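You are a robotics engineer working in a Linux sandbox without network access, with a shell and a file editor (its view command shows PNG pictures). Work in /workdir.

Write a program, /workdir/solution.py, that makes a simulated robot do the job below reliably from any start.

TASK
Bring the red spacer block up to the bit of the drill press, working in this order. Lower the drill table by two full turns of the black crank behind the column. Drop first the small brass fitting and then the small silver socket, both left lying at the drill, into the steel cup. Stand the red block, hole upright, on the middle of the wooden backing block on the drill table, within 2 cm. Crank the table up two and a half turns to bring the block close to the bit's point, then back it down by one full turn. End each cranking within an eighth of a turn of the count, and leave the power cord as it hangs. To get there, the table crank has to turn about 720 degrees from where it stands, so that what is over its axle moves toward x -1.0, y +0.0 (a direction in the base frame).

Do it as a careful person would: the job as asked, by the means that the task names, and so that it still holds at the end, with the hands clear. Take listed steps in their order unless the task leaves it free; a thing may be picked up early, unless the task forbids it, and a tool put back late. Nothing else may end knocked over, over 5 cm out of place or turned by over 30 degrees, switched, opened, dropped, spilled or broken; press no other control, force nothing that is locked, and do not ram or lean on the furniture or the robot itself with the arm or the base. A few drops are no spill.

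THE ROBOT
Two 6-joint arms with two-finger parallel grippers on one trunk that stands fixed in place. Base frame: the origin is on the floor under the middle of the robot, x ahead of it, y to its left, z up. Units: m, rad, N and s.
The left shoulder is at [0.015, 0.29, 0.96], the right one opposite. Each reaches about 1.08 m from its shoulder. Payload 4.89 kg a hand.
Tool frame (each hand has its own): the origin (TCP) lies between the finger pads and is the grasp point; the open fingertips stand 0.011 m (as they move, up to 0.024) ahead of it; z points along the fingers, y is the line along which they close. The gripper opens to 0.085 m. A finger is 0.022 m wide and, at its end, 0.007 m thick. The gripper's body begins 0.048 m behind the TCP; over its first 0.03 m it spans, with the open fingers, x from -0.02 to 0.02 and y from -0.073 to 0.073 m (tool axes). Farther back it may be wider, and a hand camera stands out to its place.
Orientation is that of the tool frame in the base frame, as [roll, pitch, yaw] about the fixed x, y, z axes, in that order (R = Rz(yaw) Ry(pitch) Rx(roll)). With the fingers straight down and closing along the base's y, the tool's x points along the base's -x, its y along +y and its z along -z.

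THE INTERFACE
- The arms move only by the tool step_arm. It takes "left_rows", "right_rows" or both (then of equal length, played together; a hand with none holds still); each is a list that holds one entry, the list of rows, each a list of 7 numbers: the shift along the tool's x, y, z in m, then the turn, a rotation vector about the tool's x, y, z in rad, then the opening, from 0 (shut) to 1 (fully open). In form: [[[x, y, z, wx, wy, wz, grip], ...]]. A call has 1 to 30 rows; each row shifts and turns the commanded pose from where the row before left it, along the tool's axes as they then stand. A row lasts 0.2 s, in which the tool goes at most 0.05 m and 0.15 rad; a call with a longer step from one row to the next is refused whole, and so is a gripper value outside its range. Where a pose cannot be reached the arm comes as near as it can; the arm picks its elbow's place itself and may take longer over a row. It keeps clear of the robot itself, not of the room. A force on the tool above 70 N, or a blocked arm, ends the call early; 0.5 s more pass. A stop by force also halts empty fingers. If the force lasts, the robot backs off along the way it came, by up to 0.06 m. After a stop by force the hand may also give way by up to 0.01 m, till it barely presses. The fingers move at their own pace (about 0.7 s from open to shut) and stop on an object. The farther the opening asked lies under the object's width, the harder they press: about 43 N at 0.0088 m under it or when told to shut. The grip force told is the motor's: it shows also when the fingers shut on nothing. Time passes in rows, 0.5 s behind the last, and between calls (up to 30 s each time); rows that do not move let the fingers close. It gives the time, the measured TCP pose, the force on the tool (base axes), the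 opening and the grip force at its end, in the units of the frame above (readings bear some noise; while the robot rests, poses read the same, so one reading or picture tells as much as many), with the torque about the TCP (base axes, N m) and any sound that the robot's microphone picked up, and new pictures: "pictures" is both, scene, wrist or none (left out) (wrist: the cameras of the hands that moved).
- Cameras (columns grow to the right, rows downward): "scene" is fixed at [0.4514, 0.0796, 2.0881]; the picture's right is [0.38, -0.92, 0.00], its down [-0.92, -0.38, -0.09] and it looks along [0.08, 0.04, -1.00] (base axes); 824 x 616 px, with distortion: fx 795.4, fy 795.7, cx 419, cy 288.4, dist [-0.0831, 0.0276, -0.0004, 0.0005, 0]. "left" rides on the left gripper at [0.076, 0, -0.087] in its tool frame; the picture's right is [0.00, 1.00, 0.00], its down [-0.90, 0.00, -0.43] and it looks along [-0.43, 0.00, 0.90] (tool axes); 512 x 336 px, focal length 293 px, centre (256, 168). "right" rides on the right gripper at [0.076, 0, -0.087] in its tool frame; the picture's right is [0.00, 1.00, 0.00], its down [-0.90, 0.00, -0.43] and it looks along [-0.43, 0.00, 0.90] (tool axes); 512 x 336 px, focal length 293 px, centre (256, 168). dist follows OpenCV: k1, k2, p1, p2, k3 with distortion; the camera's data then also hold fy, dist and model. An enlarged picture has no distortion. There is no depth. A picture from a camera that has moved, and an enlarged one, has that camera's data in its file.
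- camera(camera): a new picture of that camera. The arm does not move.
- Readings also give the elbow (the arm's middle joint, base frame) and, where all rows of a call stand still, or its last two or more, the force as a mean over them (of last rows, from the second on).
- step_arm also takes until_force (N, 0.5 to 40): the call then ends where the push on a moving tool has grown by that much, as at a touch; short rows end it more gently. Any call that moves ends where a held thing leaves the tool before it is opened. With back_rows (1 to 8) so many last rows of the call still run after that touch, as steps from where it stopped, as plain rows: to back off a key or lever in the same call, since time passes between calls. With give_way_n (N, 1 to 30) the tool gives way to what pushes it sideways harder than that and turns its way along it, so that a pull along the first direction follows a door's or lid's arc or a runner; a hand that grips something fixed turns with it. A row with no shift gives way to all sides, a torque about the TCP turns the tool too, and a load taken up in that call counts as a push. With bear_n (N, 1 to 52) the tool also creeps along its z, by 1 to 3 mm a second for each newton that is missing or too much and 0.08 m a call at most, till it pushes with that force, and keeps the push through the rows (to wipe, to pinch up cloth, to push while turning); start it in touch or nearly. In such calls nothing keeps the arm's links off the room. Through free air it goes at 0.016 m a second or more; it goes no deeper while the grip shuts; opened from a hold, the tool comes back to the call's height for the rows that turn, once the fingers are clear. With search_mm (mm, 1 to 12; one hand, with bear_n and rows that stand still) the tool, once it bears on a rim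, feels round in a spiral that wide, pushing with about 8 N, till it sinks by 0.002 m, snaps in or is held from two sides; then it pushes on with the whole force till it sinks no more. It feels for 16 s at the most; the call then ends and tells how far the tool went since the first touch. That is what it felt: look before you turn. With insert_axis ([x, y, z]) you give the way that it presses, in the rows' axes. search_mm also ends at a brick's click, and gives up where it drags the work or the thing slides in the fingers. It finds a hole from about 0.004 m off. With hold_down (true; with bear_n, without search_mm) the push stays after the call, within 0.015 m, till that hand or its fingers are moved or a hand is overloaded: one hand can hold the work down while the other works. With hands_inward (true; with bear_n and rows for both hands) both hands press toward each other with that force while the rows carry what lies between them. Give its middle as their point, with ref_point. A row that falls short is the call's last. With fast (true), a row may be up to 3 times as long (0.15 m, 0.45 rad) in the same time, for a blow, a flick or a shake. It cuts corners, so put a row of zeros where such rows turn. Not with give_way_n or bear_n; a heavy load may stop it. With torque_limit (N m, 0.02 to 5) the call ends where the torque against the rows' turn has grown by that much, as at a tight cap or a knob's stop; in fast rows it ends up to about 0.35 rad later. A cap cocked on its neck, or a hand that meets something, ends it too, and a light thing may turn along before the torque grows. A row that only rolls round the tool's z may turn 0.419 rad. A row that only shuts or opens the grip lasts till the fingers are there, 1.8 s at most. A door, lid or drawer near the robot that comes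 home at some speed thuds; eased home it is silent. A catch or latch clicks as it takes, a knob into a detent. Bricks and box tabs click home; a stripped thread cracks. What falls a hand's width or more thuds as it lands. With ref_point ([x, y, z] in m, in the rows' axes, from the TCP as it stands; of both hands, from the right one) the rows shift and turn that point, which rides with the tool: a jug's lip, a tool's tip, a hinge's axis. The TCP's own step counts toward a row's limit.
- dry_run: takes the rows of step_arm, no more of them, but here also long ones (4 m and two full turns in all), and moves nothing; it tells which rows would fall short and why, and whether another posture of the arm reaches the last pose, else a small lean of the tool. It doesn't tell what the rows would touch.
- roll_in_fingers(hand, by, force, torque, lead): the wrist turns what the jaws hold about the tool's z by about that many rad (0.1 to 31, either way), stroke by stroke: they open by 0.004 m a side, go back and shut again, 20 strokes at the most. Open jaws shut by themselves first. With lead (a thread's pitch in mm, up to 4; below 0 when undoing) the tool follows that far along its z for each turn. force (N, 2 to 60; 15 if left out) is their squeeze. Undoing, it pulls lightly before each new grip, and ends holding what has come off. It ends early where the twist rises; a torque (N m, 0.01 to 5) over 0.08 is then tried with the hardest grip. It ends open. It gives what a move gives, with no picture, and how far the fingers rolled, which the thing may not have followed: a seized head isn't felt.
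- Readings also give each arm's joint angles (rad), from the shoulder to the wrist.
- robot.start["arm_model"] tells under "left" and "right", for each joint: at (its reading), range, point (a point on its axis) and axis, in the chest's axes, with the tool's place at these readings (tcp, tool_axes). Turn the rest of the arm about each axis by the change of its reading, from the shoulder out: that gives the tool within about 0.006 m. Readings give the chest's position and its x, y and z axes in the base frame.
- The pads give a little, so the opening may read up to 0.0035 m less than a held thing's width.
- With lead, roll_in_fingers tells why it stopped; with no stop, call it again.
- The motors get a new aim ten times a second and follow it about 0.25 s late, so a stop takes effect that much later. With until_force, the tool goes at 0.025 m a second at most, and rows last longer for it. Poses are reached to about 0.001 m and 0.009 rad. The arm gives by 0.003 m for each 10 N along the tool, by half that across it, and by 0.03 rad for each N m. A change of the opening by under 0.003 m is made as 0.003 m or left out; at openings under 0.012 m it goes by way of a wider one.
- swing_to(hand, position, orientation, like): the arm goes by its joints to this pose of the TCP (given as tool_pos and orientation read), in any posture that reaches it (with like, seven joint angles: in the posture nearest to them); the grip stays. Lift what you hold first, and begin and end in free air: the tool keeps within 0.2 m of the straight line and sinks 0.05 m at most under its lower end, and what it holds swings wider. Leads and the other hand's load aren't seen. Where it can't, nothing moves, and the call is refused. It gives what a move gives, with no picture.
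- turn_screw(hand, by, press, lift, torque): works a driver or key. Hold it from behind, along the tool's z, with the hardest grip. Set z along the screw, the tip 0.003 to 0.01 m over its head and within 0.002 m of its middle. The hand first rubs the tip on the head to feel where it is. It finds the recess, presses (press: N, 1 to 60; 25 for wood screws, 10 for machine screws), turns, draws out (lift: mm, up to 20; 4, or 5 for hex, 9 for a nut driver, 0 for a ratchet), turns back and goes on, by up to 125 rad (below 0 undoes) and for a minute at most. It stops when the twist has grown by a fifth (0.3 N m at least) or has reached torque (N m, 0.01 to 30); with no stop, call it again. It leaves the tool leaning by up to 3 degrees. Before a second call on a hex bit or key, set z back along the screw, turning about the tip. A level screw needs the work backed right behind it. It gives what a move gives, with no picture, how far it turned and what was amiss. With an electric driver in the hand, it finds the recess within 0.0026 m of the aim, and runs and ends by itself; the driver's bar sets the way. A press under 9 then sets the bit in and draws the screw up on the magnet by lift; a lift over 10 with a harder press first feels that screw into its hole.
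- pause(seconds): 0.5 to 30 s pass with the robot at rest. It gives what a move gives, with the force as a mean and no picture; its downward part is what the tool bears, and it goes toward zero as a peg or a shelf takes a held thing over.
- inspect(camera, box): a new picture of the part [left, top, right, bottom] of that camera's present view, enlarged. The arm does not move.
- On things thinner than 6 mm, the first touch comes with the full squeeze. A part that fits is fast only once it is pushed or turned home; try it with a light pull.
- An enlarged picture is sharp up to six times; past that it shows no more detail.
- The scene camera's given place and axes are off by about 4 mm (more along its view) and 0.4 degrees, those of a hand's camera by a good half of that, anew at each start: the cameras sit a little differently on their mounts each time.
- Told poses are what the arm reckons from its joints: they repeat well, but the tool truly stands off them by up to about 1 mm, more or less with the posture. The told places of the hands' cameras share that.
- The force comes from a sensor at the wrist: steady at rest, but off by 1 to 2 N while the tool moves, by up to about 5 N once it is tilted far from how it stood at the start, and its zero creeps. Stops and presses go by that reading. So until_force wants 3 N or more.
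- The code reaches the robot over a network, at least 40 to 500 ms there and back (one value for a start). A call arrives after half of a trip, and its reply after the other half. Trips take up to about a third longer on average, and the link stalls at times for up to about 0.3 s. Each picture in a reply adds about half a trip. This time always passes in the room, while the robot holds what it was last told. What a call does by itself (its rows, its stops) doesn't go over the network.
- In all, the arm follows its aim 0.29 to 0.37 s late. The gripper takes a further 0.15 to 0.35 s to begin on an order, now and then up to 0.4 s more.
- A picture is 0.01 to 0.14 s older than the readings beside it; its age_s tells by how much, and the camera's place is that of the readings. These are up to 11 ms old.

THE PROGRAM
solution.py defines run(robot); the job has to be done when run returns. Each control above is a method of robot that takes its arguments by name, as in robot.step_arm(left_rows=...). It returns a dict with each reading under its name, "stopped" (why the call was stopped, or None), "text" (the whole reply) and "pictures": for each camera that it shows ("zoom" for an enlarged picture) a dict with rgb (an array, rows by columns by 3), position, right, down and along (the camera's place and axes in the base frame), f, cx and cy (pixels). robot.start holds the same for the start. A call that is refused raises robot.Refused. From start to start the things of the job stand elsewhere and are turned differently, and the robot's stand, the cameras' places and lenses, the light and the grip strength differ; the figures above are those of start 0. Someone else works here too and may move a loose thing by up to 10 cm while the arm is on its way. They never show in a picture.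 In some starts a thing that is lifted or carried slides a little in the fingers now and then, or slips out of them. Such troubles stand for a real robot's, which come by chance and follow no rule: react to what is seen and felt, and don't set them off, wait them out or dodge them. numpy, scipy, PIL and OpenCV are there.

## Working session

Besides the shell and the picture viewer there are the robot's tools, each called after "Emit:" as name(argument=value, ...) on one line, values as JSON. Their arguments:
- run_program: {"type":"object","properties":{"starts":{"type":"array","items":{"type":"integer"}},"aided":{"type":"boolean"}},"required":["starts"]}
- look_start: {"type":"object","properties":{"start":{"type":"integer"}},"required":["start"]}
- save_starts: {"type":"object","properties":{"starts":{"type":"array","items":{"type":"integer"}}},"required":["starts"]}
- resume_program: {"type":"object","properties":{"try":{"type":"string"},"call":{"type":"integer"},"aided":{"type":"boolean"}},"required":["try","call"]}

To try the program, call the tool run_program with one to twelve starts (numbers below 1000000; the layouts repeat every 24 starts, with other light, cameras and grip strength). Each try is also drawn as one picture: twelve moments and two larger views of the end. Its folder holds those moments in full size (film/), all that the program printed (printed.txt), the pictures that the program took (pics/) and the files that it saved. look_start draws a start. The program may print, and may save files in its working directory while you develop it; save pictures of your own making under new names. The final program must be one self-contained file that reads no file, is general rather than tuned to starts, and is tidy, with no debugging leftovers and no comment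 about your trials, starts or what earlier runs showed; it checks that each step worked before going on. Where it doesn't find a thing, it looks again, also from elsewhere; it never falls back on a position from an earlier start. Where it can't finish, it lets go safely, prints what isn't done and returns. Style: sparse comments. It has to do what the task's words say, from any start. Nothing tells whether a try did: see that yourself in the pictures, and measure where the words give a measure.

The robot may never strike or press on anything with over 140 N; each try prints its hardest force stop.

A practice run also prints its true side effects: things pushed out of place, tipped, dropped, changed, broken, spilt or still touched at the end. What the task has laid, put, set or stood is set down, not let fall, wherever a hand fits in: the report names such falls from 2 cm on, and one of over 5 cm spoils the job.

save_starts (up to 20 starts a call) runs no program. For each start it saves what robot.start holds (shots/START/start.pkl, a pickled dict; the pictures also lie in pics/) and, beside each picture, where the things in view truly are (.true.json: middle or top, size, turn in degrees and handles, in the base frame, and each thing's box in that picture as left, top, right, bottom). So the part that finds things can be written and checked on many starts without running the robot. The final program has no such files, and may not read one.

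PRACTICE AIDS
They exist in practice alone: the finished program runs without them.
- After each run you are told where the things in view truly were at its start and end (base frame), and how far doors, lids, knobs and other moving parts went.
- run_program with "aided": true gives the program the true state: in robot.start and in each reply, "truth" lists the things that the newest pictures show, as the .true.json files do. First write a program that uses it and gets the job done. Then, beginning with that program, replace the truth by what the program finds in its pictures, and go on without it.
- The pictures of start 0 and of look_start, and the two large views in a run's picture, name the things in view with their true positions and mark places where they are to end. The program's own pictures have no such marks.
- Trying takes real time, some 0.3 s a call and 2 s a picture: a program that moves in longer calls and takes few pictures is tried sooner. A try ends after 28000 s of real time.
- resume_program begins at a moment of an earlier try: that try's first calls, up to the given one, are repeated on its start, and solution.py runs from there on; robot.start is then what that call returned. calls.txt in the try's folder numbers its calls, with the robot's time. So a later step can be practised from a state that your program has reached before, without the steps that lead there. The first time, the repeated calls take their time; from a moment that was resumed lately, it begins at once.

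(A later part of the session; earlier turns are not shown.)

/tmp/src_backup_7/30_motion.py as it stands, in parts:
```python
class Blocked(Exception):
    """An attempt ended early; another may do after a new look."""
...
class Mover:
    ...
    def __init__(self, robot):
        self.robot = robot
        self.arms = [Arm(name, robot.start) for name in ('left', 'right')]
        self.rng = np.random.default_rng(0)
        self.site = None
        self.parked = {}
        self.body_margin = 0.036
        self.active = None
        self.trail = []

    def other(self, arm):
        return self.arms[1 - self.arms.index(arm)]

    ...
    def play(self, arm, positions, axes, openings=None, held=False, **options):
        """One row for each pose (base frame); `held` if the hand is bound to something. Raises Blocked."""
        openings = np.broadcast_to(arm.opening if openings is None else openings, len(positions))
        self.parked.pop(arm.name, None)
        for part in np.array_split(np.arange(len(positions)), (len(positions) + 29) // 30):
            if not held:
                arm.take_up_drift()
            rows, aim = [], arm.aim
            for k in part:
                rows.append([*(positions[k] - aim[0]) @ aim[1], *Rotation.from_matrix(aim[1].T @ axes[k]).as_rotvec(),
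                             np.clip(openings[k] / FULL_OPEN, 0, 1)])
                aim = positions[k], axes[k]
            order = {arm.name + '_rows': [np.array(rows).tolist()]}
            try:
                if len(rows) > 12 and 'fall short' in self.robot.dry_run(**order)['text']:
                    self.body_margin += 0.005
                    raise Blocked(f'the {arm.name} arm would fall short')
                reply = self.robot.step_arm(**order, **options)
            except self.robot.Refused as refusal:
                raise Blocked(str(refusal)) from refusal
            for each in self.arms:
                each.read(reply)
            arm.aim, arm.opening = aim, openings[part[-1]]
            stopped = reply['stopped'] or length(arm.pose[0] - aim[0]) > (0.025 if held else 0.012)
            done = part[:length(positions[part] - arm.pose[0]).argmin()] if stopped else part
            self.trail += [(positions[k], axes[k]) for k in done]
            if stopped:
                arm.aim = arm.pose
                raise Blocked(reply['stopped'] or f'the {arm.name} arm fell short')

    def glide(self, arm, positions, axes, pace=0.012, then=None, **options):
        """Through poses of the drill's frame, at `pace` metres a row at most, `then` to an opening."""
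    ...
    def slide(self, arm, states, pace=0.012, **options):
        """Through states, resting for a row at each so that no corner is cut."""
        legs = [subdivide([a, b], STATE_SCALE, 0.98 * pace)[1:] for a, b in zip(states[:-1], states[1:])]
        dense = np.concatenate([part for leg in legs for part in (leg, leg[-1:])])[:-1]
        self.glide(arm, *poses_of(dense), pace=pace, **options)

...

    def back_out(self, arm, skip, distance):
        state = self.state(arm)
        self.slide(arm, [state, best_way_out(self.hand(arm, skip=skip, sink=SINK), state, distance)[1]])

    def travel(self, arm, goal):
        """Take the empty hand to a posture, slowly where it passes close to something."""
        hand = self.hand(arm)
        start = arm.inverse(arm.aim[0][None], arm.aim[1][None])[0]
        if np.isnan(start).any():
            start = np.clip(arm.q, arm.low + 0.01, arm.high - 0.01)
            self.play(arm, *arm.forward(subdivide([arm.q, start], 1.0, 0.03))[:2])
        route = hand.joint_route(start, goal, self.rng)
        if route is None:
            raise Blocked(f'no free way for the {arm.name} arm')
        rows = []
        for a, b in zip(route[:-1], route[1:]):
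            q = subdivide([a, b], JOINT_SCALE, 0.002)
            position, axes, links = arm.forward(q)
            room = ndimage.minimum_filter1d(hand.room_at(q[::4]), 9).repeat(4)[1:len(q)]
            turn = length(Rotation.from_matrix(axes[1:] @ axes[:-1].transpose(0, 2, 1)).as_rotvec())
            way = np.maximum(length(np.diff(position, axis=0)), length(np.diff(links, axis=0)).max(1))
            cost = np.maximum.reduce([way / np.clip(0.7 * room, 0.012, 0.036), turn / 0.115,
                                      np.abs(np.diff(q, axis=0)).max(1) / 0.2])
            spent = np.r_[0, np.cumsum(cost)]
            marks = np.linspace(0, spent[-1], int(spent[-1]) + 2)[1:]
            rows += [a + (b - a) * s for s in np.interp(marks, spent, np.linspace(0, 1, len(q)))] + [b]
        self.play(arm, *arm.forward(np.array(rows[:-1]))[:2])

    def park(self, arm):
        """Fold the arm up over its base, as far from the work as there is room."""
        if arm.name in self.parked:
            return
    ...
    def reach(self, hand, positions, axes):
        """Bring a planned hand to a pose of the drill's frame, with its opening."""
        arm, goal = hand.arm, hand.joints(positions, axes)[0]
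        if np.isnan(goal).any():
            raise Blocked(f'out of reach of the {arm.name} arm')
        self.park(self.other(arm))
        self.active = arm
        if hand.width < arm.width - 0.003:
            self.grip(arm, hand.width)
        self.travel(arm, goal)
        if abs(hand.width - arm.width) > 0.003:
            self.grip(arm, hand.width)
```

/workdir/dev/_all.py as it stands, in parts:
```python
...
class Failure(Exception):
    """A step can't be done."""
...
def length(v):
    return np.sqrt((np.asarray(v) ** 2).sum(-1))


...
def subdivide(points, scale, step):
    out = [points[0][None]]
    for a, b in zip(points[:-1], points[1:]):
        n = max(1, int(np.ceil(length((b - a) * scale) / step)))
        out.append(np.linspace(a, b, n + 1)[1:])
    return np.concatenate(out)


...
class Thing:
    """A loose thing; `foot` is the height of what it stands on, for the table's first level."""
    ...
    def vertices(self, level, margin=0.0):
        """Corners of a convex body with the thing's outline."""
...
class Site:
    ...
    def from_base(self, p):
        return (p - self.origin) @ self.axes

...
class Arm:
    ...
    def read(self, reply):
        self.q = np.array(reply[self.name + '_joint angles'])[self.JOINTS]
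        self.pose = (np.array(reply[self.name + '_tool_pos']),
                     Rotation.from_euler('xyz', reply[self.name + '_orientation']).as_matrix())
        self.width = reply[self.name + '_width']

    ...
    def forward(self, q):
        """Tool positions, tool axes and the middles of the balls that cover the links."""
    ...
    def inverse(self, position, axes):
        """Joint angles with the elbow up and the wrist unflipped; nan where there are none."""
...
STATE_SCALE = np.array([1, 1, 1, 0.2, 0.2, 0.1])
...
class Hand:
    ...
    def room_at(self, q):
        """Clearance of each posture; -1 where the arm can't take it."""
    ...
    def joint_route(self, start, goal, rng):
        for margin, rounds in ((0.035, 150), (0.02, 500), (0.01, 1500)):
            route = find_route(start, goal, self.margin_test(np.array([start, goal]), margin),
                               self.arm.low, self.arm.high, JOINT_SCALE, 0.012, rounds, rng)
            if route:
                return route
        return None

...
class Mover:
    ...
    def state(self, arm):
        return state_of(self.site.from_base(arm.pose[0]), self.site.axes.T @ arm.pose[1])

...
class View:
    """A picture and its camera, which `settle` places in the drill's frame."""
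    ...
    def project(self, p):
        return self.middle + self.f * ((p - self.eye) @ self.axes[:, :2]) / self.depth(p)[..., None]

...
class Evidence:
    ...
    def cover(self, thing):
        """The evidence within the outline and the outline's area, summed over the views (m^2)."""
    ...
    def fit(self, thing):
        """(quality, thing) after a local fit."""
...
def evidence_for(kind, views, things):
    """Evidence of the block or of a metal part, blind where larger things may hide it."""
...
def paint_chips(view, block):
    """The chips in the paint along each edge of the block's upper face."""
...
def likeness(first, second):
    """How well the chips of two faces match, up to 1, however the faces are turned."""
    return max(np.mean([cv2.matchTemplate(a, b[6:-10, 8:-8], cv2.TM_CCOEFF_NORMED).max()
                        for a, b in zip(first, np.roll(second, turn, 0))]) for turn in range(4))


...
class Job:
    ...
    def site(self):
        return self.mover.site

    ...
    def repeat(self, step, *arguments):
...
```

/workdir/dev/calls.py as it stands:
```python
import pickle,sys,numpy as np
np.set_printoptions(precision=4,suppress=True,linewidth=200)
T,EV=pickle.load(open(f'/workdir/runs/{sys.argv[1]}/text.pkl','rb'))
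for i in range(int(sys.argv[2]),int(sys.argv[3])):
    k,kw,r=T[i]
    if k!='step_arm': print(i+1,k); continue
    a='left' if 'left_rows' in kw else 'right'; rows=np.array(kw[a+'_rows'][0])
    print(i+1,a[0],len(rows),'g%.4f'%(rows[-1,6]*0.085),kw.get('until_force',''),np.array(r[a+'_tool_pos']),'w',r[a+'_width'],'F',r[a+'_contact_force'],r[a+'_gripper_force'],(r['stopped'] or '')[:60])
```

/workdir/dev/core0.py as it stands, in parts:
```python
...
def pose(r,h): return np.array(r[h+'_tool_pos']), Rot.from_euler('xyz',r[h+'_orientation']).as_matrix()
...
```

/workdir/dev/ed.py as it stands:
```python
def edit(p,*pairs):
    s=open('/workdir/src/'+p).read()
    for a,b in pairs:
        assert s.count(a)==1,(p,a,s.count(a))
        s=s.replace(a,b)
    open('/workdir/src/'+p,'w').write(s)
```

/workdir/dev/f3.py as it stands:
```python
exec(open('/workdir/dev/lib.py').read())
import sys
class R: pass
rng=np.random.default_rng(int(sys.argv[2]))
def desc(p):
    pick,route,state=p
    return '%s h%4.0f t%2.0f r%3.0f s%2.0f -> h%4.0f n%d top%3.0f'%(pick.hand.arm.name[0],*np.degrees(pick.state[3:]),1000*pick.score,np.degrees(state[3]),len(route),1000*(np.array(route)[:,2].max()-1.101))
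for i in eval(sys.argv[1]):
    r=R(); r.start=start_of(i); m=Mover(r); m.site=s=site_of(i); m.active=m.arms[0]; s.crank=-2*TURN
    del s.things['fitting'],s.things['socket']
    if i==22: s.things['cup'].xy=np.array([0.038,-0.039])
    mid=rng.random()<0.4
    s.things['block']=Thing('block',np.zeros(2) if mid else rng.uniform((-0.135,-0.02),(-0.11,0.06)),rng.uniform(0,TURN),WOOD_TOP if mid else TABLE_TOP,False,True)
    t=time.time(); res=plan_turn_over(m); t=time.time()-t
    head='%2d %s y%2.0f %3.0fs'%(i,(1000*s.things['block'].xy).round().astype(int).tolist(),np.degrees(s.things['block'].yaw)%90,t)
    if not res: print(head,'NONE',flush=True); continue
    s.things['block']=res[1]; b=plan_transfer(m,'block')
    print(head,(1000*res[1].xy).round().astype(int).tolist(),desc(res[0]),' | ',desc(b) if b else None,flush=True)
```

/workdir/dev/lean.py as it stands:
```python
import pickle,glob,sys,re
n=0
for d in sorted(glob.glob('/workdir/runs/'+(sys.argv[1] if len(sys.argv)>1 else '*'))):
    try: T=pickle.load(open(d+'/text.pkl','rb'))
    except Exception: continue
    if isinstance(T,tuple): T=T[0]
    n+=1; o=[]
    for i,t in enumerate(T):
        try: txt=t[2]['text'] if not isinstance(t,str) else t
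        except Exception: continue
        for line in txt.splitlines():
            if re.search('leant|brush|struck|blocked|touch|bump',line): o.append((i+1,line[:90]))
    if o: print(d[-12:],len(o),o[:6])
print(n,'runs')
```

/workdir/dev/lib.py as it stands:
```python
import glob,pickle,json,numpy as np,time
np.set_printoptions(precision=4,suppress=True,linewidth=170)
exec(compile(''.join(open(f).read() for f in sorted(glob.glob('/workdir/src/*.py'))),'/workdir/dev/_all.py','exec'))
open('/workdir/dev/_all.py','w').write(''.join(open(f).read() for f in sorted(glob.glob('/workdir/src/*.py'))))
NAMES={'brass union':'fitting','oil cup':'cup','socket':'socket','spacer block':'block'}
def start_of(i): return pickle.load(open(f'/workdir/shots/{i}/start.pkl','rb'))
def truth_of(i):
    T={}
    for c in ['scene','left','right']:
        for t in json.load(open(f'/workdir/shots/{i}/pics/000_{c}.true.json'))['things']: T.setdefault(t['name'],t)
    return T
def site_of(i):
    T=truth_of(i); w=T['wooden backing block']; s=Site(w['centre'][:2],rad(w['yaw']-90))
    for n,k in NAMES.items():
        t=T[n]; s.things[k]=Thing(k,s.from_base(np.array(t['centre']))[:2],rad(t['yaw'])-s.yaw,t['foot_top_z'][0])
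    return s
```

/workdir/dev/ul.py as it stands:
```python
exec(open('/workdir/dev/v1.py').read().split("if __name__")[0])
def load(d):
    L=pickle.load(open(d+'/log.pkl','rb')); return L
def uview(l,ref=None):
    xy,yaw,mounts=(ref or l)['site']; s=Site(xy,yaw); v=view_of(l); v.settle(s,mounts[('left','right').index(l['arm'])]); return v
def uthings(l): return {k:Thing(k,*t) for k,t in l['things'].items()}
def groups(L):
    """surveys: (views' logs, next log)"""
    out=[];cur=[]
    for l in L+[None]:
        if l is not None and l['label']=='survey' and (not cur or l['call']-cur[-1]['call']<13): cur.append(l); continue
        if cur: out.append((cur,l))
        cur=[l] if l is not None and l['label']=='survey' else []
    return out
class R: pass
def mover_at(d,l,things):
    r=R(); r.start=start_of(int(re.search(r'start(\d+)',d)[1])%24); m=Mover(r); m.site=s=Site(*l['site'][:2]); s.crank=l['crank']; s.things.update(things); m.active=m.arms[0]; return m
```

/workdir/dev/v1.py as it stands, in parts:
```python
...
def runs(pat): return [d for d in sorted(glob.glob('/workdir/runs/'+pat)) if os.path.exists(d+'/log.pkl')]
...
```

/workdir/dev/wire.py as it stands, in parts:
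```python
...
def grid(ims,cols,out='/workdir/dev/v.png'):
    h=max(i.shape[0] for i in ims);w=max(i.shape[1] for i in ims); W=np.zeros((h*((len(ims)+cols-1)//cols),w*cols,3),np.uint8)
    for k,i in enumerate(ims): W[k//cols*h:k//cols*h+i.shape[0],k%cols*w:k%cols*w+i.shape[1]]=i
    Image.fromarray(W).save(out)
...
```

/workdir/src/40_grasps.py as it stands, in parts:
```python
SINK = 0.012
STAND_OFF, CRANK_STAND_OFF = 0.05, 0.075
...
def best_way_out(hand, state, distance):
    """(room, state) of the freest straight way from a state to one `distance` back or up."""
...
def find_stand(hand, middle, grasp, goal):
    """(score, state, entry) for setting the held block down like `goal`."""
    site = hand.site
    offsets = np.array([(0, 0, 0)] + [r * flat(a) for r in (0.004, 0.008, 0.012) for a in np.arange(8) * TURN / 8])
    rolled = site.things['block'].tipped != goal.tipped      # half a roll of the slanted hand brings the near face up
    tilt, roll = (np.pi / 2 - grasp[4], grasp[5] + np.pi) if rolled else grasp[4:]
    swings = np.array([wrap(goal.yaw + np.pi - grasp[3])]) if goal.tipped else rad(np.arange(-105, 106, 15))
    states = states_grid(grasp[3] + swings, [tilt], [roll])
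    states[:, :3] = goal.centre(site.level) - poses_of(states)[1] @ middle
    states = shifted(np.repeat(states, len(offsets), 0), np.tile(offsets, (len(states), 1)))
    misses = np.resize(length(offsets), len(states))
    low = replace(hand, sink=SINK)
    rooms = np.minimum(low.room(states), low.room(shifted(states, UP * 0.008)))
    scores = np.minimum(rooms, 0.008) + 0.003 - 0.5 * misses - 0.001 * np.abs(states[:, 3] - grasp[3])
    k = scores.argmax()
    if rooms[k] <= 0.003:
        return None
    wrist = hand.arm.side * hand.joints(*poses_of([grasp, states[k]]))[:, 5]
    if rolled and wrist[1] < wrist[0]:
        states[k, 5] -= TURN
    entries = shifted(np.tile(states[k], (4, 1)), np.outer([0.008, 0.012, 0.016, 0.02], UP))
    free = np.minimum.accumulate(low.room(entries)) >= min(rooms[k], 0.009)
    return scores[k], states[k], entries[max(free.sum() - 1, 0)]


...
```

```bash
cd /workdir; python3 dev/lean.py '021*'; python3 dev/calls.py 021_start371 192 222; echo; python3 dev/calls.py 021_start371 296 323; echo; python3 dev/calls.py 021_start382 300 328
```

```text
021_start382 4 [(324, 'the right wrist leant on something, up to 60 N'), (324, 'stopped in row 17 (right hand): the arm was blocked (hand on something outside); the comma'), (326, 'the right wrist leant on something, up to 48 N'), (326, 'stopped in row 4 (right hand): the arm was blocked (hand on something outside); the comman')]
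8 runs
193 r 25 g0.0850  [ 0.7445 -0.1232  1.1422] w 0.0848 F [1.5, -0.9, 0.1] 0.3 
194 camera
195 inspect
196 r 1 g0.0620  [ 0.7444 -0.1231  1.1422] w 0.062 F [1.3, -1.2, 0.3] 0.0 
197 dry_run
198 r 26 g0.0620  [ 0.7462 -0.1359  1.1543] w 0.062 F [-0.2, 0.4, -0.4] 0.1 
199 dry_run
200 r 25 g0.0620  [ 0.6995 -0.0124  1.1282] w 0.062 F [0.5, 1.7, -0.4] 0.1 
201 camera
202 r 5 g0.0620 8 [ 0.7363 -0.0117  1.0919] w 0.062 F [-0.2, 1.5, -0.7] 0.0 
203 r 1 g0.0280  [ 0.7363 -0.0116  1.0918] w 0.04 F [0.0, 1.4, 0.3] 19.3 
204 dry_run
205 r 25 g0.0280  [ 0.7699 -0.0635  1.1509] w 0.04 F [0.1, 0.9, -1.3] 19.4 
206 dry_run
207 r 25 g0.0280  [ 0.8204 -0.0917  1.1442] w 0.04 F [0.7, -1.6, -0.3] 19.9 
208 dry_run
209 r 14 g0.0280 4 [ 0.821  -0.0917  1.1311] w 0.04 F [1.0, -1.9, 1.3] 19.7 stopped in row 11 (right hand): the force on the tool change
210 r 1 g0.0620  [ 0.821  -0.0917  1.1311] w 0.0628 F [1.2, -1.7, 1.2] 0.0 
211 r 5 g0.0620  [ 0.8281 -0.1215  1.1607] w 0.0628 F [0.5, -1.3, 1.3] 0.1 
212 r 9 g0.0620  [ 0.8266 -0.1206  1.1222] w 0.0668 F [-0.8, -1.1, 1.7] 0.1 stopped in row 9 (right hand): the force on the tool passed 
213 r 2 g0.0620  [ 0.8259 -0.121   1.1228] w 0.0655 F [3.6, -1.6, 20.9] 4.7 
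214 dry_run
215 r 16 g0.0620  [ 0.854  -0.1509  1.1549] w 0.0628 F [1.0, -0.7, 0.4] 0.1 
216 dry_run
217 r 15 g0.0620  [ 0.8192 -0.1788  1.2109] w 0.0628 F [1.3, -0.2, 0.3] 0.1 
218 r 1 g0.0850  [ 0.8192 -0.1787  1.2109] w 0.0853 F [1.6, -0.3, 0.7] 0.1 
219 camera
220 dry_run
221 r 26 g0.0850  [ 0.7992 -0.1434  1.1829] w 0.0853 F [0.2, 0.9, -0.6] 0.1 
222 dry_run

297 r 1 g0.0620  [ 0.8694 -0.132   1.157 ] w 0.0625 F [1.1, -0.6, 0.4] 0.1 
298 r 4 g0.0620  [ 0.8609 -0.0861  1.1609] w 0.0625 F [1.5, -1.1, 0.4] 0.0 
299 camera
300 r 5 g0.0620 8 [ 0.8675 -0.048   1.1297] w 0.0625 F [1.0, -1.5, 0.3] 0.0 
301 r 1 g0.0280  [ 0.8676 -0.0481  1.1296] w 0.04 F [1.4, -1.6, 0.3] 19.8 
302 dry_run
303 r 23 g0.0280  [ 0.8768 -0.0881  1.1585] w 0.04 F [1.0, -1.0, -0.1] 19.4 
304 dry_run
305 r 22 g0.0280  [ 0.8503 -0.1074  1.1542] w 0.04 F [2.0, -1.1, -0.2] 20.0 
306 dry_run
307 r 22 g0.0280  [ 0.8206 -0.126   1.1492] w 0.04 F [1.2, -1.8, -0.8] 19.5 
308 dry_run
309 r 17 g0.0280 4 [ 0.8197 -0.1264  1.1311] w 0.04 F [1.4, -1.4, 1.5] 19.8 stopped in row 13 (right hand): the force on the tool change
310 r 1 g0.0620  [ 0.8197 -0.1264  1.1311] w 0.0615 F [1.2, -1.4, 1.7] 0.1 
311 r 5 g0.0620  [ 0.8264 -0.1573  1.1685] w 0.0615 F [0.7, -1.4, -0.1] 0.1 
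312 r 11 g0.0620  [ 0.8167 -0.1574  1.1138] w 0.082 F [0.3, -0.8, 4.5] 2.8 stopped in row 11 (right hand): the force on the tool passed
313 r 7 g0.0620  [ 0.8178 -0.1513  1.1129] w 0.0785 F [1.4, -4.2, 9.4] 5.1 stopped in row 6 (right hand): the force on the tool passed 
314 r 9 g0.0620  [ 0.8116 -0.1463  1.1076] w 0.0853 F [-0.3, -0.4, 9.5] 1.0 stopped in row 6 (right hand): the force on the tool passed 
315 r 7 g0.0620  [ 0.812  -0.1466  1.1078] w 0.0848 F [-0.6, -3.3, 7.2] 0.7 stopped in row 6 (right hand): the force on the tool passed 
316 r 6 g0.0620  [ 0.8107 -0.1463  1.1072] w 0.0853 F [0.3, -1.1, 8.9] 0.1 stopped in row 6 (right hand): the force on the tool passed 
317 r 4 g0.0620  [ 0.8108 -0.1466  1.1076] w 0.0848 F [-0.3, -3.1, 7.2] 0.2 stopped in row 4 (right hand): the force on the tool passed 
318 r 3 g0.0620  [ 0.8104 -0.1462  1.1069] w 0.0855 F [17.8, 5.0, 52.8] 0.6 
319 r 3 g0.0620  [ 0.8107 -0.1466  1.1076] w 0.0853 F [0.1, -2.9, 7.8] 0.9 stopped in row 3 (right hand): the force on the tool passed 
320 r 3 g0.0620  [ 0.81   -0.1464  1.107 ] w 0.0853 F [4.8, 2.3, 34.3] 0.4 
321 r 2 g0.0620  [ 0.8099 -0.1463  1.1068] w 0.0855 F [14.4, 4.3, 55.5] 0.3 
322 dry_run
323 r 22 g0.0620  [ 0.8049 -0.1486  1.1036] w 0.0867 F [2.6, -4.7, 7.1] 0.0 stopped in row 4 (right hand): the force on the tool passed 

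301 r 18 g0.0850  [ 0.8126 -0.163   1.2031] w 0.0851 F [0.3, -1.0, 0.0] 0.0 
302 camera
303 inspect
304 r 1 g0.0620  [ 0.8128 -0.163   1.2022] w 0.0624 F [0.2, -0.7, 0.2] 0.0 
305 dry_run
306 r 27 g0.0620  [ 0.7463 -0.2143  1.1507] w 0.0624 F [0.7, -1.1, 0.2] 0.0 
307 dry_run
308 r 27 g0.0620  [ 0.7687 -0.026   1.1654] w 0.0624 F [1.1, -0.3, 1.3] 0.1 
309 camera
310 r 5 g0.0620 8 [ 0.8037 -0.0312  1.1296] w 0.0624 F [1.2, -0.5, 1.1] 0.0 
311 r 1 g0.0280  [ 0.8035 -0.031   1.13  ] w 0.04 F [1.3, -0.4, 1.7] 40.7 
312 dry_run
313 r 27 g0.0280  [ 0.7694 -0.0762  1.1543] w 0.04 F [0.8, -0.9, -0.5] 40.5 
314 dry_run
315 r 26 g0.0280  [ 0.7602 -0.0889  1.1539] w 0.04 F [0.6, -0.1, -1.0] 41.3 
316 dry_run
317 r 26 g0.0280  [ 0.7584 -0.094   1.1494] w 0.04 F [1.0, -0.7, -1.3] 40.4 
318 dry_run
319 r 17 g0.0280 4 [ 0.7582 -0.0941  1.1294] w 0.04 F [0.2, -1.4, 1.6] 41.2 stopped in row 14 (right hand): the force on the tool change
320 r 1 g0.0620  [ 0.7582 -0.094   1.1294] w 0.0624 F [-0.1, -1.2, 0.9] 0.0 
321 r 5 g0.0620  [ 0.7491 -0.0678  1.1564] w 0.0624 F [0.7, -0.7, 0.8] 0.0 
322 r 9 g0.0620  [ 0.749  -0.069   1.1224] w 0.0627 F [1.0, 1.9, 5.0] 1.6 stopped in row 9 (right hand): the force on the tool passed 
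323 dry_run
324 r 22 g0.0620  [ 0.7505 -0.1255  1.1071] w 0.0646 F [1.2, 1.0, 4.2] 0.9 stopped in row 17 (right hand): the arm was blocked (hand on
325 dry_run
326 r 22 g0.0620  [ 0.7559 -0.1229  1.107 ] w 0.0643 F [0.1, -0.2, 3.6] 0.3 stopped in row 4 (right hand): the arm was blocked (hand on 
327 dry_run
328 r 22 g0.0620  [ 0.7717 -0.0511  1.1578] w 0.0621 F [1.8, -0.8, 0.9] 0.1 
```

```bash
cd /workdir; cat > dev/f5.py <<'E'
exec(open('/workdir/dev/ul.py').read())
for d,cs in (('021_start371',list(range(202,214))+[300,303,305,307,309,311,312,313]),('021_start382',range(310,325))):
    d='/workdir/runs/'+d; L=load(d); T,_=pickle.load(open(d+'/text.pkl','rb')); m=mover_at(d,L[-1],{}); arm=m.arms[1]
    print('low',arm.low,'high',arm.high)
    for c in cs:
        k,kw,r=T[c-1]
        if k!='step_arm': continue
        arm.read(r); st=m.state(arm)
        print(c,arm.q,arm.inverse(arm.pose[0][None],arm.pose[1][None])[0],(1000*st[:3]).round(),np.degrees(st[3:]).round())
E
python3 dev/f5.py
```

```text
low [-2.8571 -1.5481  0.28   -1.0419  0.243  -2.9443] high [2.8571 1.8448 2.7523 4.6547 2.4    2.9443]
202 [ 0.469  0.476  1.459  2.658  1.892 -2.8  ] [ 0.4702  0.4762  1.4587  2.6567  1.8917 -2.7982] [-133.   28. 1092.] [ 0. 45. -0.]
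203 [ 0.469  0.476  1.461  2.658  1.89  -2.798] [ 0.4703  0.4765  1.4586  2.6568  1.8917 -2.798 ] [-133.   29. 1092.] [ 0. 45. -0.]
205 [ 0.171  0.387  1.443  2.545  1.157 -2.039] [ 0.17    0.3873  1.4437  2.5452  1.1568 -2.0384] [-100.  -23. 1151.] [44. 44. 88.]
207 [ 0.037  0.927  0.326  1.033  0.81  -1.878] [ 0.0362  0.9303  0.3205  1.0289  0.8112 -1.8788] [ -49.  -52. 1144.] [ 105.   45. -180.]
209 [ 0.035  0.901  0.415  1.096  0.806 -1.88 ] [ 0.0352  0.9025  0.4104  1.0929  0.8066 -1.8818] [ -48.  -52. 1131.] [ 105.   45. -180.]
210 [ 0.035  0.901  0.415  1.096  0.806 -1.88 ] [ 0.0352  0.9025  0.4104  1.0929  0.8066 -1.8818] [ -48.  -52. 1131.] [ 105.   45. -180.]
211 [-0.002  1.038  0.052  0.841  0.815 -1.929] [nan nan nan nan nan nan] [ -41.  -81. 1161.] [ 105.   45. -180.]
212 [-0.012  0.986  0.274  0.906  0.768 -1.969] [nan nan nan nan nan nan] [ -43.  -80. 1122.] [ 108.   41. -176.]
213 [-0.014  0.976  0.295  0.916  0.763 -1.953] [-0.0128  0.9706  0.3047  0.9236  0.7631 -1.951 ] [ -44.  -81. 1123.] [ 107.   40. -175.]
300 [0.072 0.768 0.833 1.911 0.738 1.981] [0.0724 0.7679 0.8323 1.9122 0.74   1.9813] [  -2.   -8. 1130.] [78. 40. -0.]
303 [0.007 0.803 0.686 1.653 0.653 0.757] [0.0071 0.8023 0.6877 1.6554 0.6531 0.7588] [   7.  -48. 1158.] [ 83.  37. -58.]
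305 [ 0.003  0.852  0.496  1.283  0.754 -0.574] [ 0.0027  0.8529  0.4958  1.2814  0.7528 -0.5744] [ -19.  -67. 1154.] [  94.   43. -118.]
307 [ 0.012  0.909  0.314  1.023  0.901 -1.888] [ 0.0127  0.9072  0.3177  1.0265  0.9001 -1.8879] [ -49.  -86. 1149.] [105.  50. 180.]
309 [ 0.012  0.873  0.429  1.1    0.901 -1.89 ] [ 0.0125  0.8735  0.4284  1.0985  0.9014 -1.8911] [ -50.  -86. 1131.] [ 105.   50. -180.]
311 [-0.028  1.028  0.019  0.824  0.902 -1.934] [nan nan nan nan nan nan] [ -43. -117. 1168.] [104.  50. 179.]
312 [-0.031  1.052  0.115  0.771  0.89  -1.95 ] [nan nan nan nan nan nan] [ -53. -117. 1114.] [ 114.   46. -168.]
313 [-0.031  1.082  0.066  0.728  0.859 -1.962] [nan nan nan nan nan nan] [ -52. -111. 1113.] [ 113.   44. -168.]
low [-2.8571 -1.5481  0.28   -1.0419  0.243  -2.9443] high [2.8571 1.8448 2.7523 4.6547 2.4    2.9443]
310 [ 0.435  0.585  1.187  2.466  1.97  -2.705] [ 0.4337  0.5841  1.1867  2.4667  1.9691 -2.7063] [ -17.    9. 1130.] [-8. 45.  0.]
311 [ 0.435  0.585  1.187  2.466  1.972 -2.705] [ 0.4347  0.584   1.1869  2.4679  1.9717 -2.706 ] [ -17.    9. 1130.] [-9. 45. -0.]
313 [ 0.433  0.517  1.15   2.161  2.086 -1.436] [ 0.4325  0.5168  1.1496  2.1615  2.0864 -1.4364] [ -51.  -36. 1154.] [-25.  50.  55.]
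315 [0.469 0.611 0.948 1.78  2.269 0.117] [0.4692 0.6114 0.9469 1.7801 2.2681 0.1156] [ -60.  -49. 1154.] [-48.  48. 116.]
317 [0.48  0.915 0.34  1.042 2.334 1.871] [0.4798 0.9154 0.3378 1.0398 2.3344 1.8709] [ -62.  -54. 1149.] [-75.  45. 180.]
319 [0.48  0.88  0.457 1.126 2.335 1.871] [0.4799 0.8801 0.4575 1.1249 2.3346 1.8718] [ -62.  -54. 1129.] [-75.  45. 180.]
320 [0.48  0.88  0.457 1.126 2.335 1.871] [0.48   0.8804 0.4568 1.1245 2.3345 1.8719] [ -62.  -54. 1129.] [-75.  45. 180.]
321 [0.513 1.04  0.066 0.871 2.327 1.911] [nan nan nan nan nan nan] [ -71.  -28. 1156.] [ -74.   45. -180.]
322 [0.524 0.984 0.286 0.958 2.382 1.948] [0.5246 0.9837 0.2858 0.9575 2.3819 1.9472] [ -71.  -29. 1122.] [-76.  41. 178.]
324 [0.333 0.787 0.562 1.204 1.915 1.906] [0.3327 0.7861 0.5614 1.2019 1.9134 1.9061] [ -70.  -85. 1107.] [-93.  69. 176.]
```

```bash
cd /workdir; cat > dev/f6.py <<'E'
exec(open('/workdir/dev/ul.py').read())
import sys; sys.path.insert(0,'/workdir/dev')
from wire import grid
ims=[]
for d in runs('021*'):
    L=load(d)
    for l in L:
        th=uthings(l)
        if l['label']=='confirm' and th['block'].tipped:
            v=uview(l,L[-1]); b=th['block']; ev=evidence_for('block',[v],th); tot,area=ev.cover(b); best,f=ev.fit(b)
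            print(d[-3:],l['call'],'%.2f %.2f'%(tot/area,best/area),(1000*b.xy).round(),(1000*(f.xy-b.xy)).round(1),np.degrees(f.yaw-b.yaw).round())
            if d.endswith('376') or len(ims)<2:
                im=v.rgb.astype(np.uint8).copy(); cv2.polylines(im,[cv2.convexHull(v.project(b.vertices(v.level)).astype(np.int32))],True,(0,255,0)); ims.append(im)
grid(ims,2)
E
python3 dev/f6.py; python3 dev/calls.py 021_start376 200 216
```

```text
360 276 0.55 0.61 [-53. -70.] [1.8 1.7] 3.0
360 363 0.61 0.61 [-53. -70.] [0.6 0.4] 0.0
363 219 0.69 0.71 [-53. -70.] [-0.7  1.8] 3.0
363 296 0.65 0.67 [-53. -70.] [0.9 0.8] 3.0
367 213 0.52 0.53 [-57. -70.] [-0.7 -1.5] 3.0
367 295 0.66 0.76 [-61. -70.] [3.5 0.2] 2.0
370 210 0.79 0.80 [-53. -70.] [0.6 0.3] -0.0
370 287 0.77 0.77 [-53. -70.] [ 0.5 -0.9] 2.0
371 237 0.78 0.79 [-60. -48.] [0.1 0.9] 3.0
376 215 -0.41 0.00 [-53. -35.] [ 91.4 -94.2] -119.0
376 233 0.79 0.89 [ 22. -52.] [-2.5 10.7] -4.0
376 303 0.56 0.61 [-53. -35.] [1.3 3.2] 4.0
382 245 0.85 0.86 [-57. -70.] [-0.6  0.2] -0.0
383 236 0.52 0.53 [-53. -70.] [ 1.  -1.8] 3.0
383 314 0.54 0.57 [-53. -70.] [-0.5  2.2] 5.0
201 l 1 g0.0280  [0.3882 0.8659 1.0921] w 0.0399 F [-2.4, 3.0, -1.1] 29.7 
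202 dry_run
203 l 28 g0.0280  [0.397  0.8841 1.1471] w 0.0399 F [-3.2, 1.7, -2.8] 29.4 
204 dry_run
205 l 27 g0.0280  [0.4308 0.8903 1.1527] w 0.0399 F [-3.3, 1.0, -2.4] 29.8 
206 dry_run
207 l 27 g0.0280  [0.4747 0.8862 1.1381] w 0.0399 F [-2.3, -0.1, -2.3] 29.8 
208 l 10 g0.0280 4 [0.4737 0.8863 1.1293] w 0.0399 F [-2.0, 0.1, -0.9] 29.8 stopped in row 8 (left hand): the force on the tool changed 
209 l 1 g0.0620  [0.4737 0.8863 1.1294] w 0.0624 F [-1.8, 0.4, -1.4] 0.0 
210 l 5 g0.0620  [0.4427 0.9038 1.1644] w 0.0624 F [-1.2, -0.3, -1.7] 0.1 
211 dry_run
212 l 23 g0.0620  [0.5258 0.6747 1.2546] w 0.0624 F [-0.7, -0.6, -1.5] 0.0 
213 dry_run
214 l 23 g0.0620  [0.5288 0.8487 1.1674] w 0.0624 F [0.0, 2.1, -0.2] 0.1 
215 camera
216 l 5 g0.0620  [0.5523 0.8343 1.2453] w 0.0624 F [-0.9, 2.9, -0.2] 0.0 
```

View /workdir/dev/v.png

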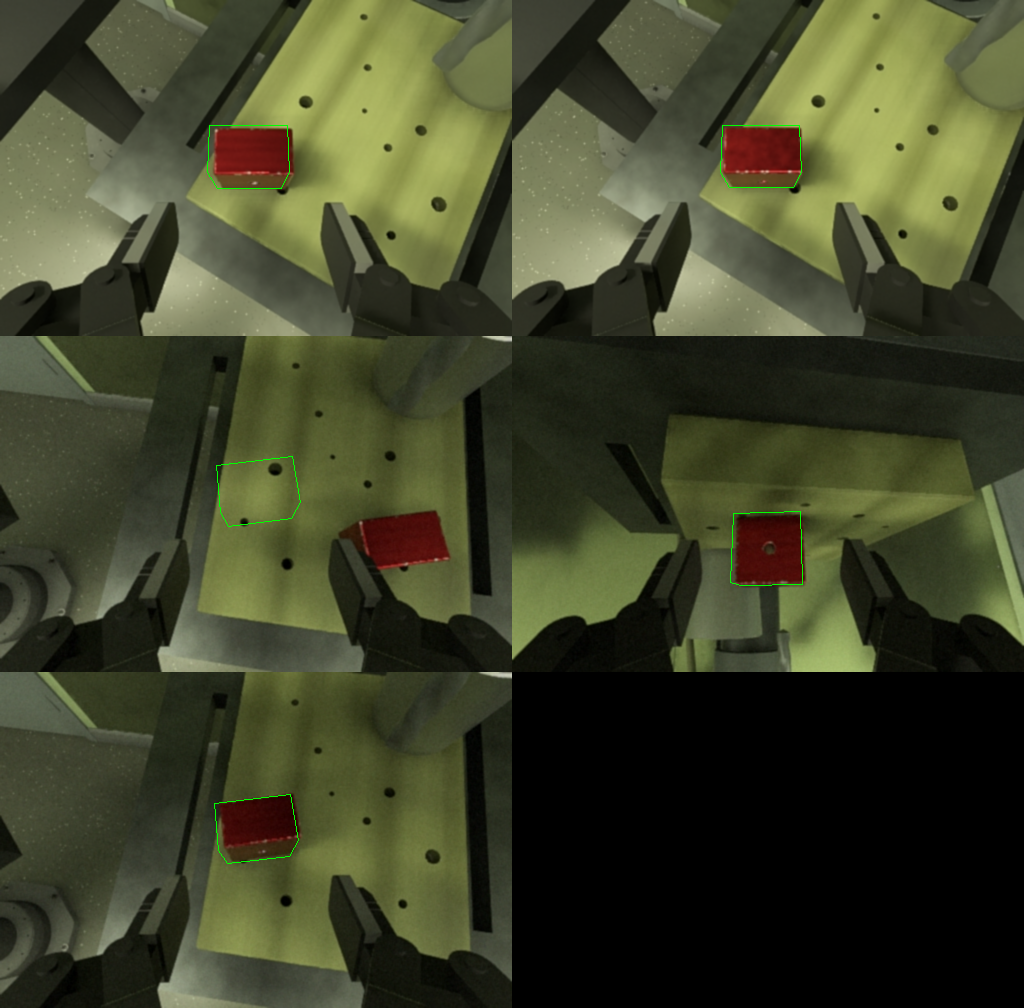

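```bash
cd /workdir; python3 - <<'E'
exec(open('dev/ed.py').read())
edit('30_motion.py',
("""        self.trail = []

    def other""","""        self.trail = []
        self.knocks = 0

    def other"""),
('''    def back_out(self, arm, skip, distance):
        state = self.state(arm)
        self.slide(arm, [state, best_way_out(self.hand(arm, skip=skip, sink=SINK), state, distance)[1]])

    def travel(self, arm, goal):
        """Take the empty hand to a posture, slowly where it passes close to something."""
        hand = self.hand(arm)
        start = arm.inverse(arm.aim[0][None], arm.aim[1][None])[0]
        if np.isnan(start).any():
            start = np.clip(arm.q, arm.low + 0.01, arm.high - 0.01)
            self.play(arm, *arm.forward(subdivide([arm.q, start], 1.0, 0.03))[:2])
        route = hand.joint_route(start, goal, self.rng)
''','''    def back_out(self, arm, skip, distance):
        """Straight away from the things in `skip`, as far as the arm can."""
        state, hand = self.state(arm), self.hand(arm, skip=skip, sink=SINK)
        for share in (1.0, 0.6, 0.3):
            room, back = best_way_out(hand, state, share * distance)
            if room > -0.5:
                self.slide(arm, [state, back])
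                return

    def posture(self, hand):
        """The commanded joint angles, after a small step if they lie beyond the range that is planned in."""
        arm = hand.arm
        position, axes = arm.aim
        steps = np.r_[np.zeros((1, 6)), self.rng.normal(size=(600, 6)) * np.repeat([0.008, 0.05], 3)]
        positions, turned = position + steps[:, :3], axes @ Rotation.from_rotvec(steps[:, 3:]).as_matrix()
        q = arm.inverse(positions, turned)
        if not np.isnan(q[0]).any():
            return q[0]
        scores = np.minimum(hand.room_at(q), 0.02) - 0.5 * length(steps * STATE_SCALE)
        k = scores.argmax()
        if scores[k] < -0.5:
            raise Blocked(f'the {arm.name} arm is beyond its range')
        self.glide(arm, self.site.from_base(positions[k:k + 1]), self.site.axes.T @ turned[k:k + 1], 0.004,
                   until_force=10)
        return q[k]

    def travel(self, arm, goal):
        """Take the empty hand to a posture, slowly where it passes close to something."""
        hand = self.hand(arm)
        route = hand.joint_route(self.posture(hand), goal, self.rng)
'''),
("""            if stopped:
                arm.aim = arm.pose
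""","""            if stopped:
                arm.aim = arm.pose
                self.knocks += any(words in (reply['stopped'] or '') for words in ('passed its limit', 'was blocked'))
"""),
("""            raise Blocked(f'out of reach of the {arm.name} arm')
""","""            raise Blocked(f'out of reach of the {arm.name} arm')
        if self.knocks > 2:
            raise Failure('the arms keep meeting something unseen')
"""))
edit('40_grasps.py',
("""    k = scores.argmax()
    if rooms[k] <= 0.003:
        return None
    wrist""","""    empty = replace(low, load=None)
    k = next((k for k in np.argsort(-scores)[:5]
              if rooms[k] > 0.003 and best_way_out(empty, states[k], STAND_OFF)[0] > 0.002), None)
    if k is None:
        return None
    wrist"""))
E
grep -n "stopped in row" -h -o -E "stopped in row [0-9]+ \([a-z ]+\): [^;]{0,60}" runs/*/printed.txt | sed 's/row [0-9]*//; s/^[0-9]*://' | sort | uniq -c; python3 - <<'E'
import pickle
T,_=pickle.load(open('/workdir/runs/021_start382/text.pkl','rb'))
print(T[321][2]['stopped']); print(T[323][2]['stopped']); print(T[318][2]['stopped'])
E
```

```text
     24 stopped in row
stopped in row 9 (right hand): the force on the tool passed its limit at 88 N (the readings are from after the stop); the commanded pose is now the measured one
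stopped in row 17 (right hand): the arm was blocked (hand on something outside); the commanded pose is now the measured one
stopped in row 14 (right hand): the force on the tool changed by as much as was asked; the commanded pose now lies on the row's line, as far along as the tool gotgrep: stopped in row [0-9]+ \([a-z ]+\): [^;]{0,60}: No such file or directory
```

```bash
cd /workdir; cat > dev/f7.py <<'E'
exec(open('/workdir/dev/ul.py').read())
import sys
F=[]
for d in runs(sys.argv[1]):
    fs=pickle.load(open(d+'/faces.pkl','rb')); n=0; last=None
    for f in fs:
        v=View(f['picture'],'left',f['level']); v.eye,v.axes,v.f=f['eye'],f['axes'],f['f']
        n=0 if last is None or f['call']-last>14 else n+1; last=f['call']
        side=f['turns']%2 if not d.endswith('371') else 0
        F.append((d[-3:],f['turns'],n,side,paint_chips(v,Thing('block',*f['block']))))
refs=[f for f in F if f[1]==0 and f[2]<2]
same=[];diff=[]
checks={}
for f in F:
    if f[2]<3: checks.setdefault((f[0],f[1],f[3]),[]).append(f[4])
for (run,t,side),fs in checks.items():
    row=[]
    for r in sorted({f[0] for f in refs}):
        if r==run and t==0: continue
        tops=[f[4] for f in refs if f[0]==r][:2]
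        x=max(likeness(a,b) for a in fs[:3] for b in tops); row.append(x); (diff if side else same).append(x)
    print(run,t,side,np.round(row,2))
print('same min',np.sort(same)[:5],'diff max',np.sort(diff)[-5:])
E
OMP_NUM_THREADS=1 python3 dev/f7.py '021*'
(OMP_NUM_THREADS=1 timeout 500 python3 dev/f3.py "range(0,24,2)" 3 > /tmp/a.txt 2>&1 &  OMP_NUM_THREADS=1 timeout 500 python3 dev/f3.py "range(1,24,2)" 4 > /tmp/b.txt 2>&1; wait); cat /tmp/a.txt /tmp/b.txt
```

```text
360 0 0 [0.98 0.96 0.97 0.95 0.95 0.87 0.91]
360 1 1 [0.39 0.42 0.42 0.43 0.41 0.42 0.45 0.44]
360 2 0 [0.93 0.9  0.9  0.93 0.87 0.95 0.88 0.9 ]
363 0 0 [0.98 0.98 0.97 0.96 0.95 0.9  0.93]
363 1 1 [0.4  0.42 0.42 0.43 0.41 0.43 0.48 0.42]
363 2 0 [0.92 0.91 0.93 0.95 0.93 0.93 0.9  0.84]
367 0 0 [0.96 0.98 0.98 0.98 0.95 0.98 0.93]
367 1 1 [0.38 0.41 0.41 0.4  0.39 0.41 0.43 0.41]
367 2 0 [0.93 0.92 0.93 0.95 0.95 0.95 0.89 0.94]
370 0 0 [0.97 0.97 0.98 0.96 0.96 0.98 0.92]
370 1 1 [0.39 0.43 0.43 0.44 0.41 0.43 0.49 0.41]
370 2 0 [0.91 0.89 0.89 0.93 0.9  0.96 0.84 0.93]
371 0 0 [0.96 0.96 0.98 0.95 0.96 0.94 0.94]
371 1 0 [0.93 0.89 0.89 0.93 0.87 0.96 0.82 0.87]
376 0 0 [0.95 0.95 0.95 0.96 0.96 0.92 0.97]
376 1 1 [0.38 0.39 0.42 0.45 0.38 0.43 0.5  0.45]
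376 2 0 [0.85 0.84 0.83 0.86 0.82 0.91 0.79 0.82]
382 0 0 [0.88 0.89 0.98 0.98 0.94 0.93 0.9 ]
382 1 1 [0.35 0.39 0.41 0.43 0.38 0.4  0.48 0.47]
383 0 0 [0.92 0.93 0.93 0.92 0.93 0.97 0.91]
383 1 1 [0.38 0.39 0.38 0.4  0.39 0.39 0.41 0.44]
383 2 0 [0.88 0.89 0.86 0.89 0.88 0.92 0.83 0.94]
same min [0.7864 0.8156 0.8196 0.8231 0.8304] diff max [0.4715 0.4771 0.4777 0.4852 0.4965]
 0 [0, 0] y85   4s [-53, -70] l h 355 t40 r  0 s11 -> h 300 n4 top 49  |  r h 120 t50 r  0 s10 -> h 120 n3 top 59
 2 [-120, -12] y66   4s [-53, -35] l h 336 t45 r180 s10 -> h 285 n4 top 48  |  r h 105 t45 r  0 s10 -> h  90 n4 top 50
 4 [-131, 39] y41   5s [-53, -70] r h  41 t45 r  0 s10 -> h 120 n4 top 48  |  l h 300 t45 r  0 s11 -> h 390 n4 top 50
 6 [0, 0] y 6   4s [-53, -70] r h 449 t40 r  0 s 8 -> h 315 n4 top 49  |  r h 135 t50 r  0 s10 -> h  75 n5 top 52
 8 [-120, 39] y74   4s [-53, -70] l h 344 t45 r  0 s11 -> h 300 n4 top 48  |  r h 120 t50 r  0 s10 -> h 120 n3 top 56
10 [0, 0] y53   6s [-53, -70] r h 406 t40 r  0 s 9 -> h 480 n4 top 49  |  l h 300 t45 r  0 s11 -> h 390 n3 top 55
12 [-128, -20] y80   5s [-53, -70] l h 350 t45 r  0 s11 -> h 315 n4 top 48  |  r h 128 t45 r  0 s 9 -> h  83 n4 top 49
14 [0, 0] y23   3s [-53, -70] l h 390 t40 r  0 s 8 -> h 300 n4 top 49  |  r h 113 t45 r  0 s 9 -> h  53 n5 top 50
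16 [-120, 18] y 8   4s [-53, -35] l h 368 t45 r  0 s11 -> h 285 n5 top 64  |  l h  98 t45 r  0 s10 -> h  83 n5 top 56
18 [0, 0] y75   5s [-53, -70] l h 338 t50 r180 s 9 -> h 285 n4 top 50  |  r h  98 t40 r  0 s 9 -> h  -7 n4 top 52
20 [0, 0] y33   4s [-53, -70] l h  33 t45 r180 s10 -> h -60 n4 top 48  |  r h 120 t50 r  0 s10 -> h 120 n3 top 56
22 [-112, -3] y47   5s [-53, -70] l h 324 t60 r180 s-1 -> h 285 n5 top 55  |  r h 105 t30 r  0 s10 -> h  -0 n3 top 52
 1 [-122, 58] y29   4s [-53, -70] l h  29 t45 r  0 s11 -> h -60 n4 top 48  |  r h 120 t50 r  0 s10 -> h 120 n3 top 56
 3 [-126, 44] y63   4s [-53, -70] r h 333 t45 r  0 s10 -> h 300 n4 top 75  |  r h 113 t50 r  0 s 9 -> h  53 n3 top 51
 5 [-121, 52] y82   4s [-53, -70] r h 352 t45 r  0 s10 -> h 300 n4 top 57  |  r h 120 t45 r  0 s10 -> h 105 n4 top 50
 7 [-115, 59] y43   4s [-53, -70] l h 396 t50 r  0 s 4 -> h 285 n5 top 47  |  r h  98 t45 r  0 s 9 -> h  83 n4 top 50
 9 [-112, -6] y39   5s [-53, -70] l h 392 t50 r  0 s 2 -> h 315 n4 top 48  |  r h 135 t50 r  0 s10 -> h 105 n4 top 52
11 [-111, 33] y48   4s [-53, -35] l h 325 t50 r  0 s 1 -> h 285 n4 top 56  |  r h  98 t45 r  0 s 9 -> h  83 n4 top 50
13 [-123, 20] y75   4s [-53, -70] l h 345 t50 r  0 s11 -> h 300 n4 top 48  |  r h 120 t40 r  0 s10 -> h 105 n5 top 49
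15 [0, 0] y81   4s [-53, -70] r h  74 t40 r  0 s 8 -> h -45 n4 top 49  |  r h 135 t45 r  0 s10 -> h  60 n5 top 49
17 [-119, 55] y30   5s [-53, -70] r h 390 t45 r180 s10 -> h 480 n4 top 48  |  l h 300 t45 r  0 s11 -> h 330 n4 top 48
19 [0, 0] y65   3s [-53, -35] l h 335 t45 r180 s 9 -> h 285 n4 top 52  |  r h  98 t45 r  0 s 9 -> h  83 n4 top 50
21 [-118, 18] y78   4s [-53, -35] l h 348 t45 r  0 s11 -> h 285 n4 top 51  |  r h 105 t45 r  0 s10 -> h 105 n4 top 50
23 [-116, -5] y76   4s [-53, -70] r h 346 t45 r  0 s10 -> h 300 n4 top 58  |  r h 120 t45 r  0 s10 -> h 105 n4 top 50
```

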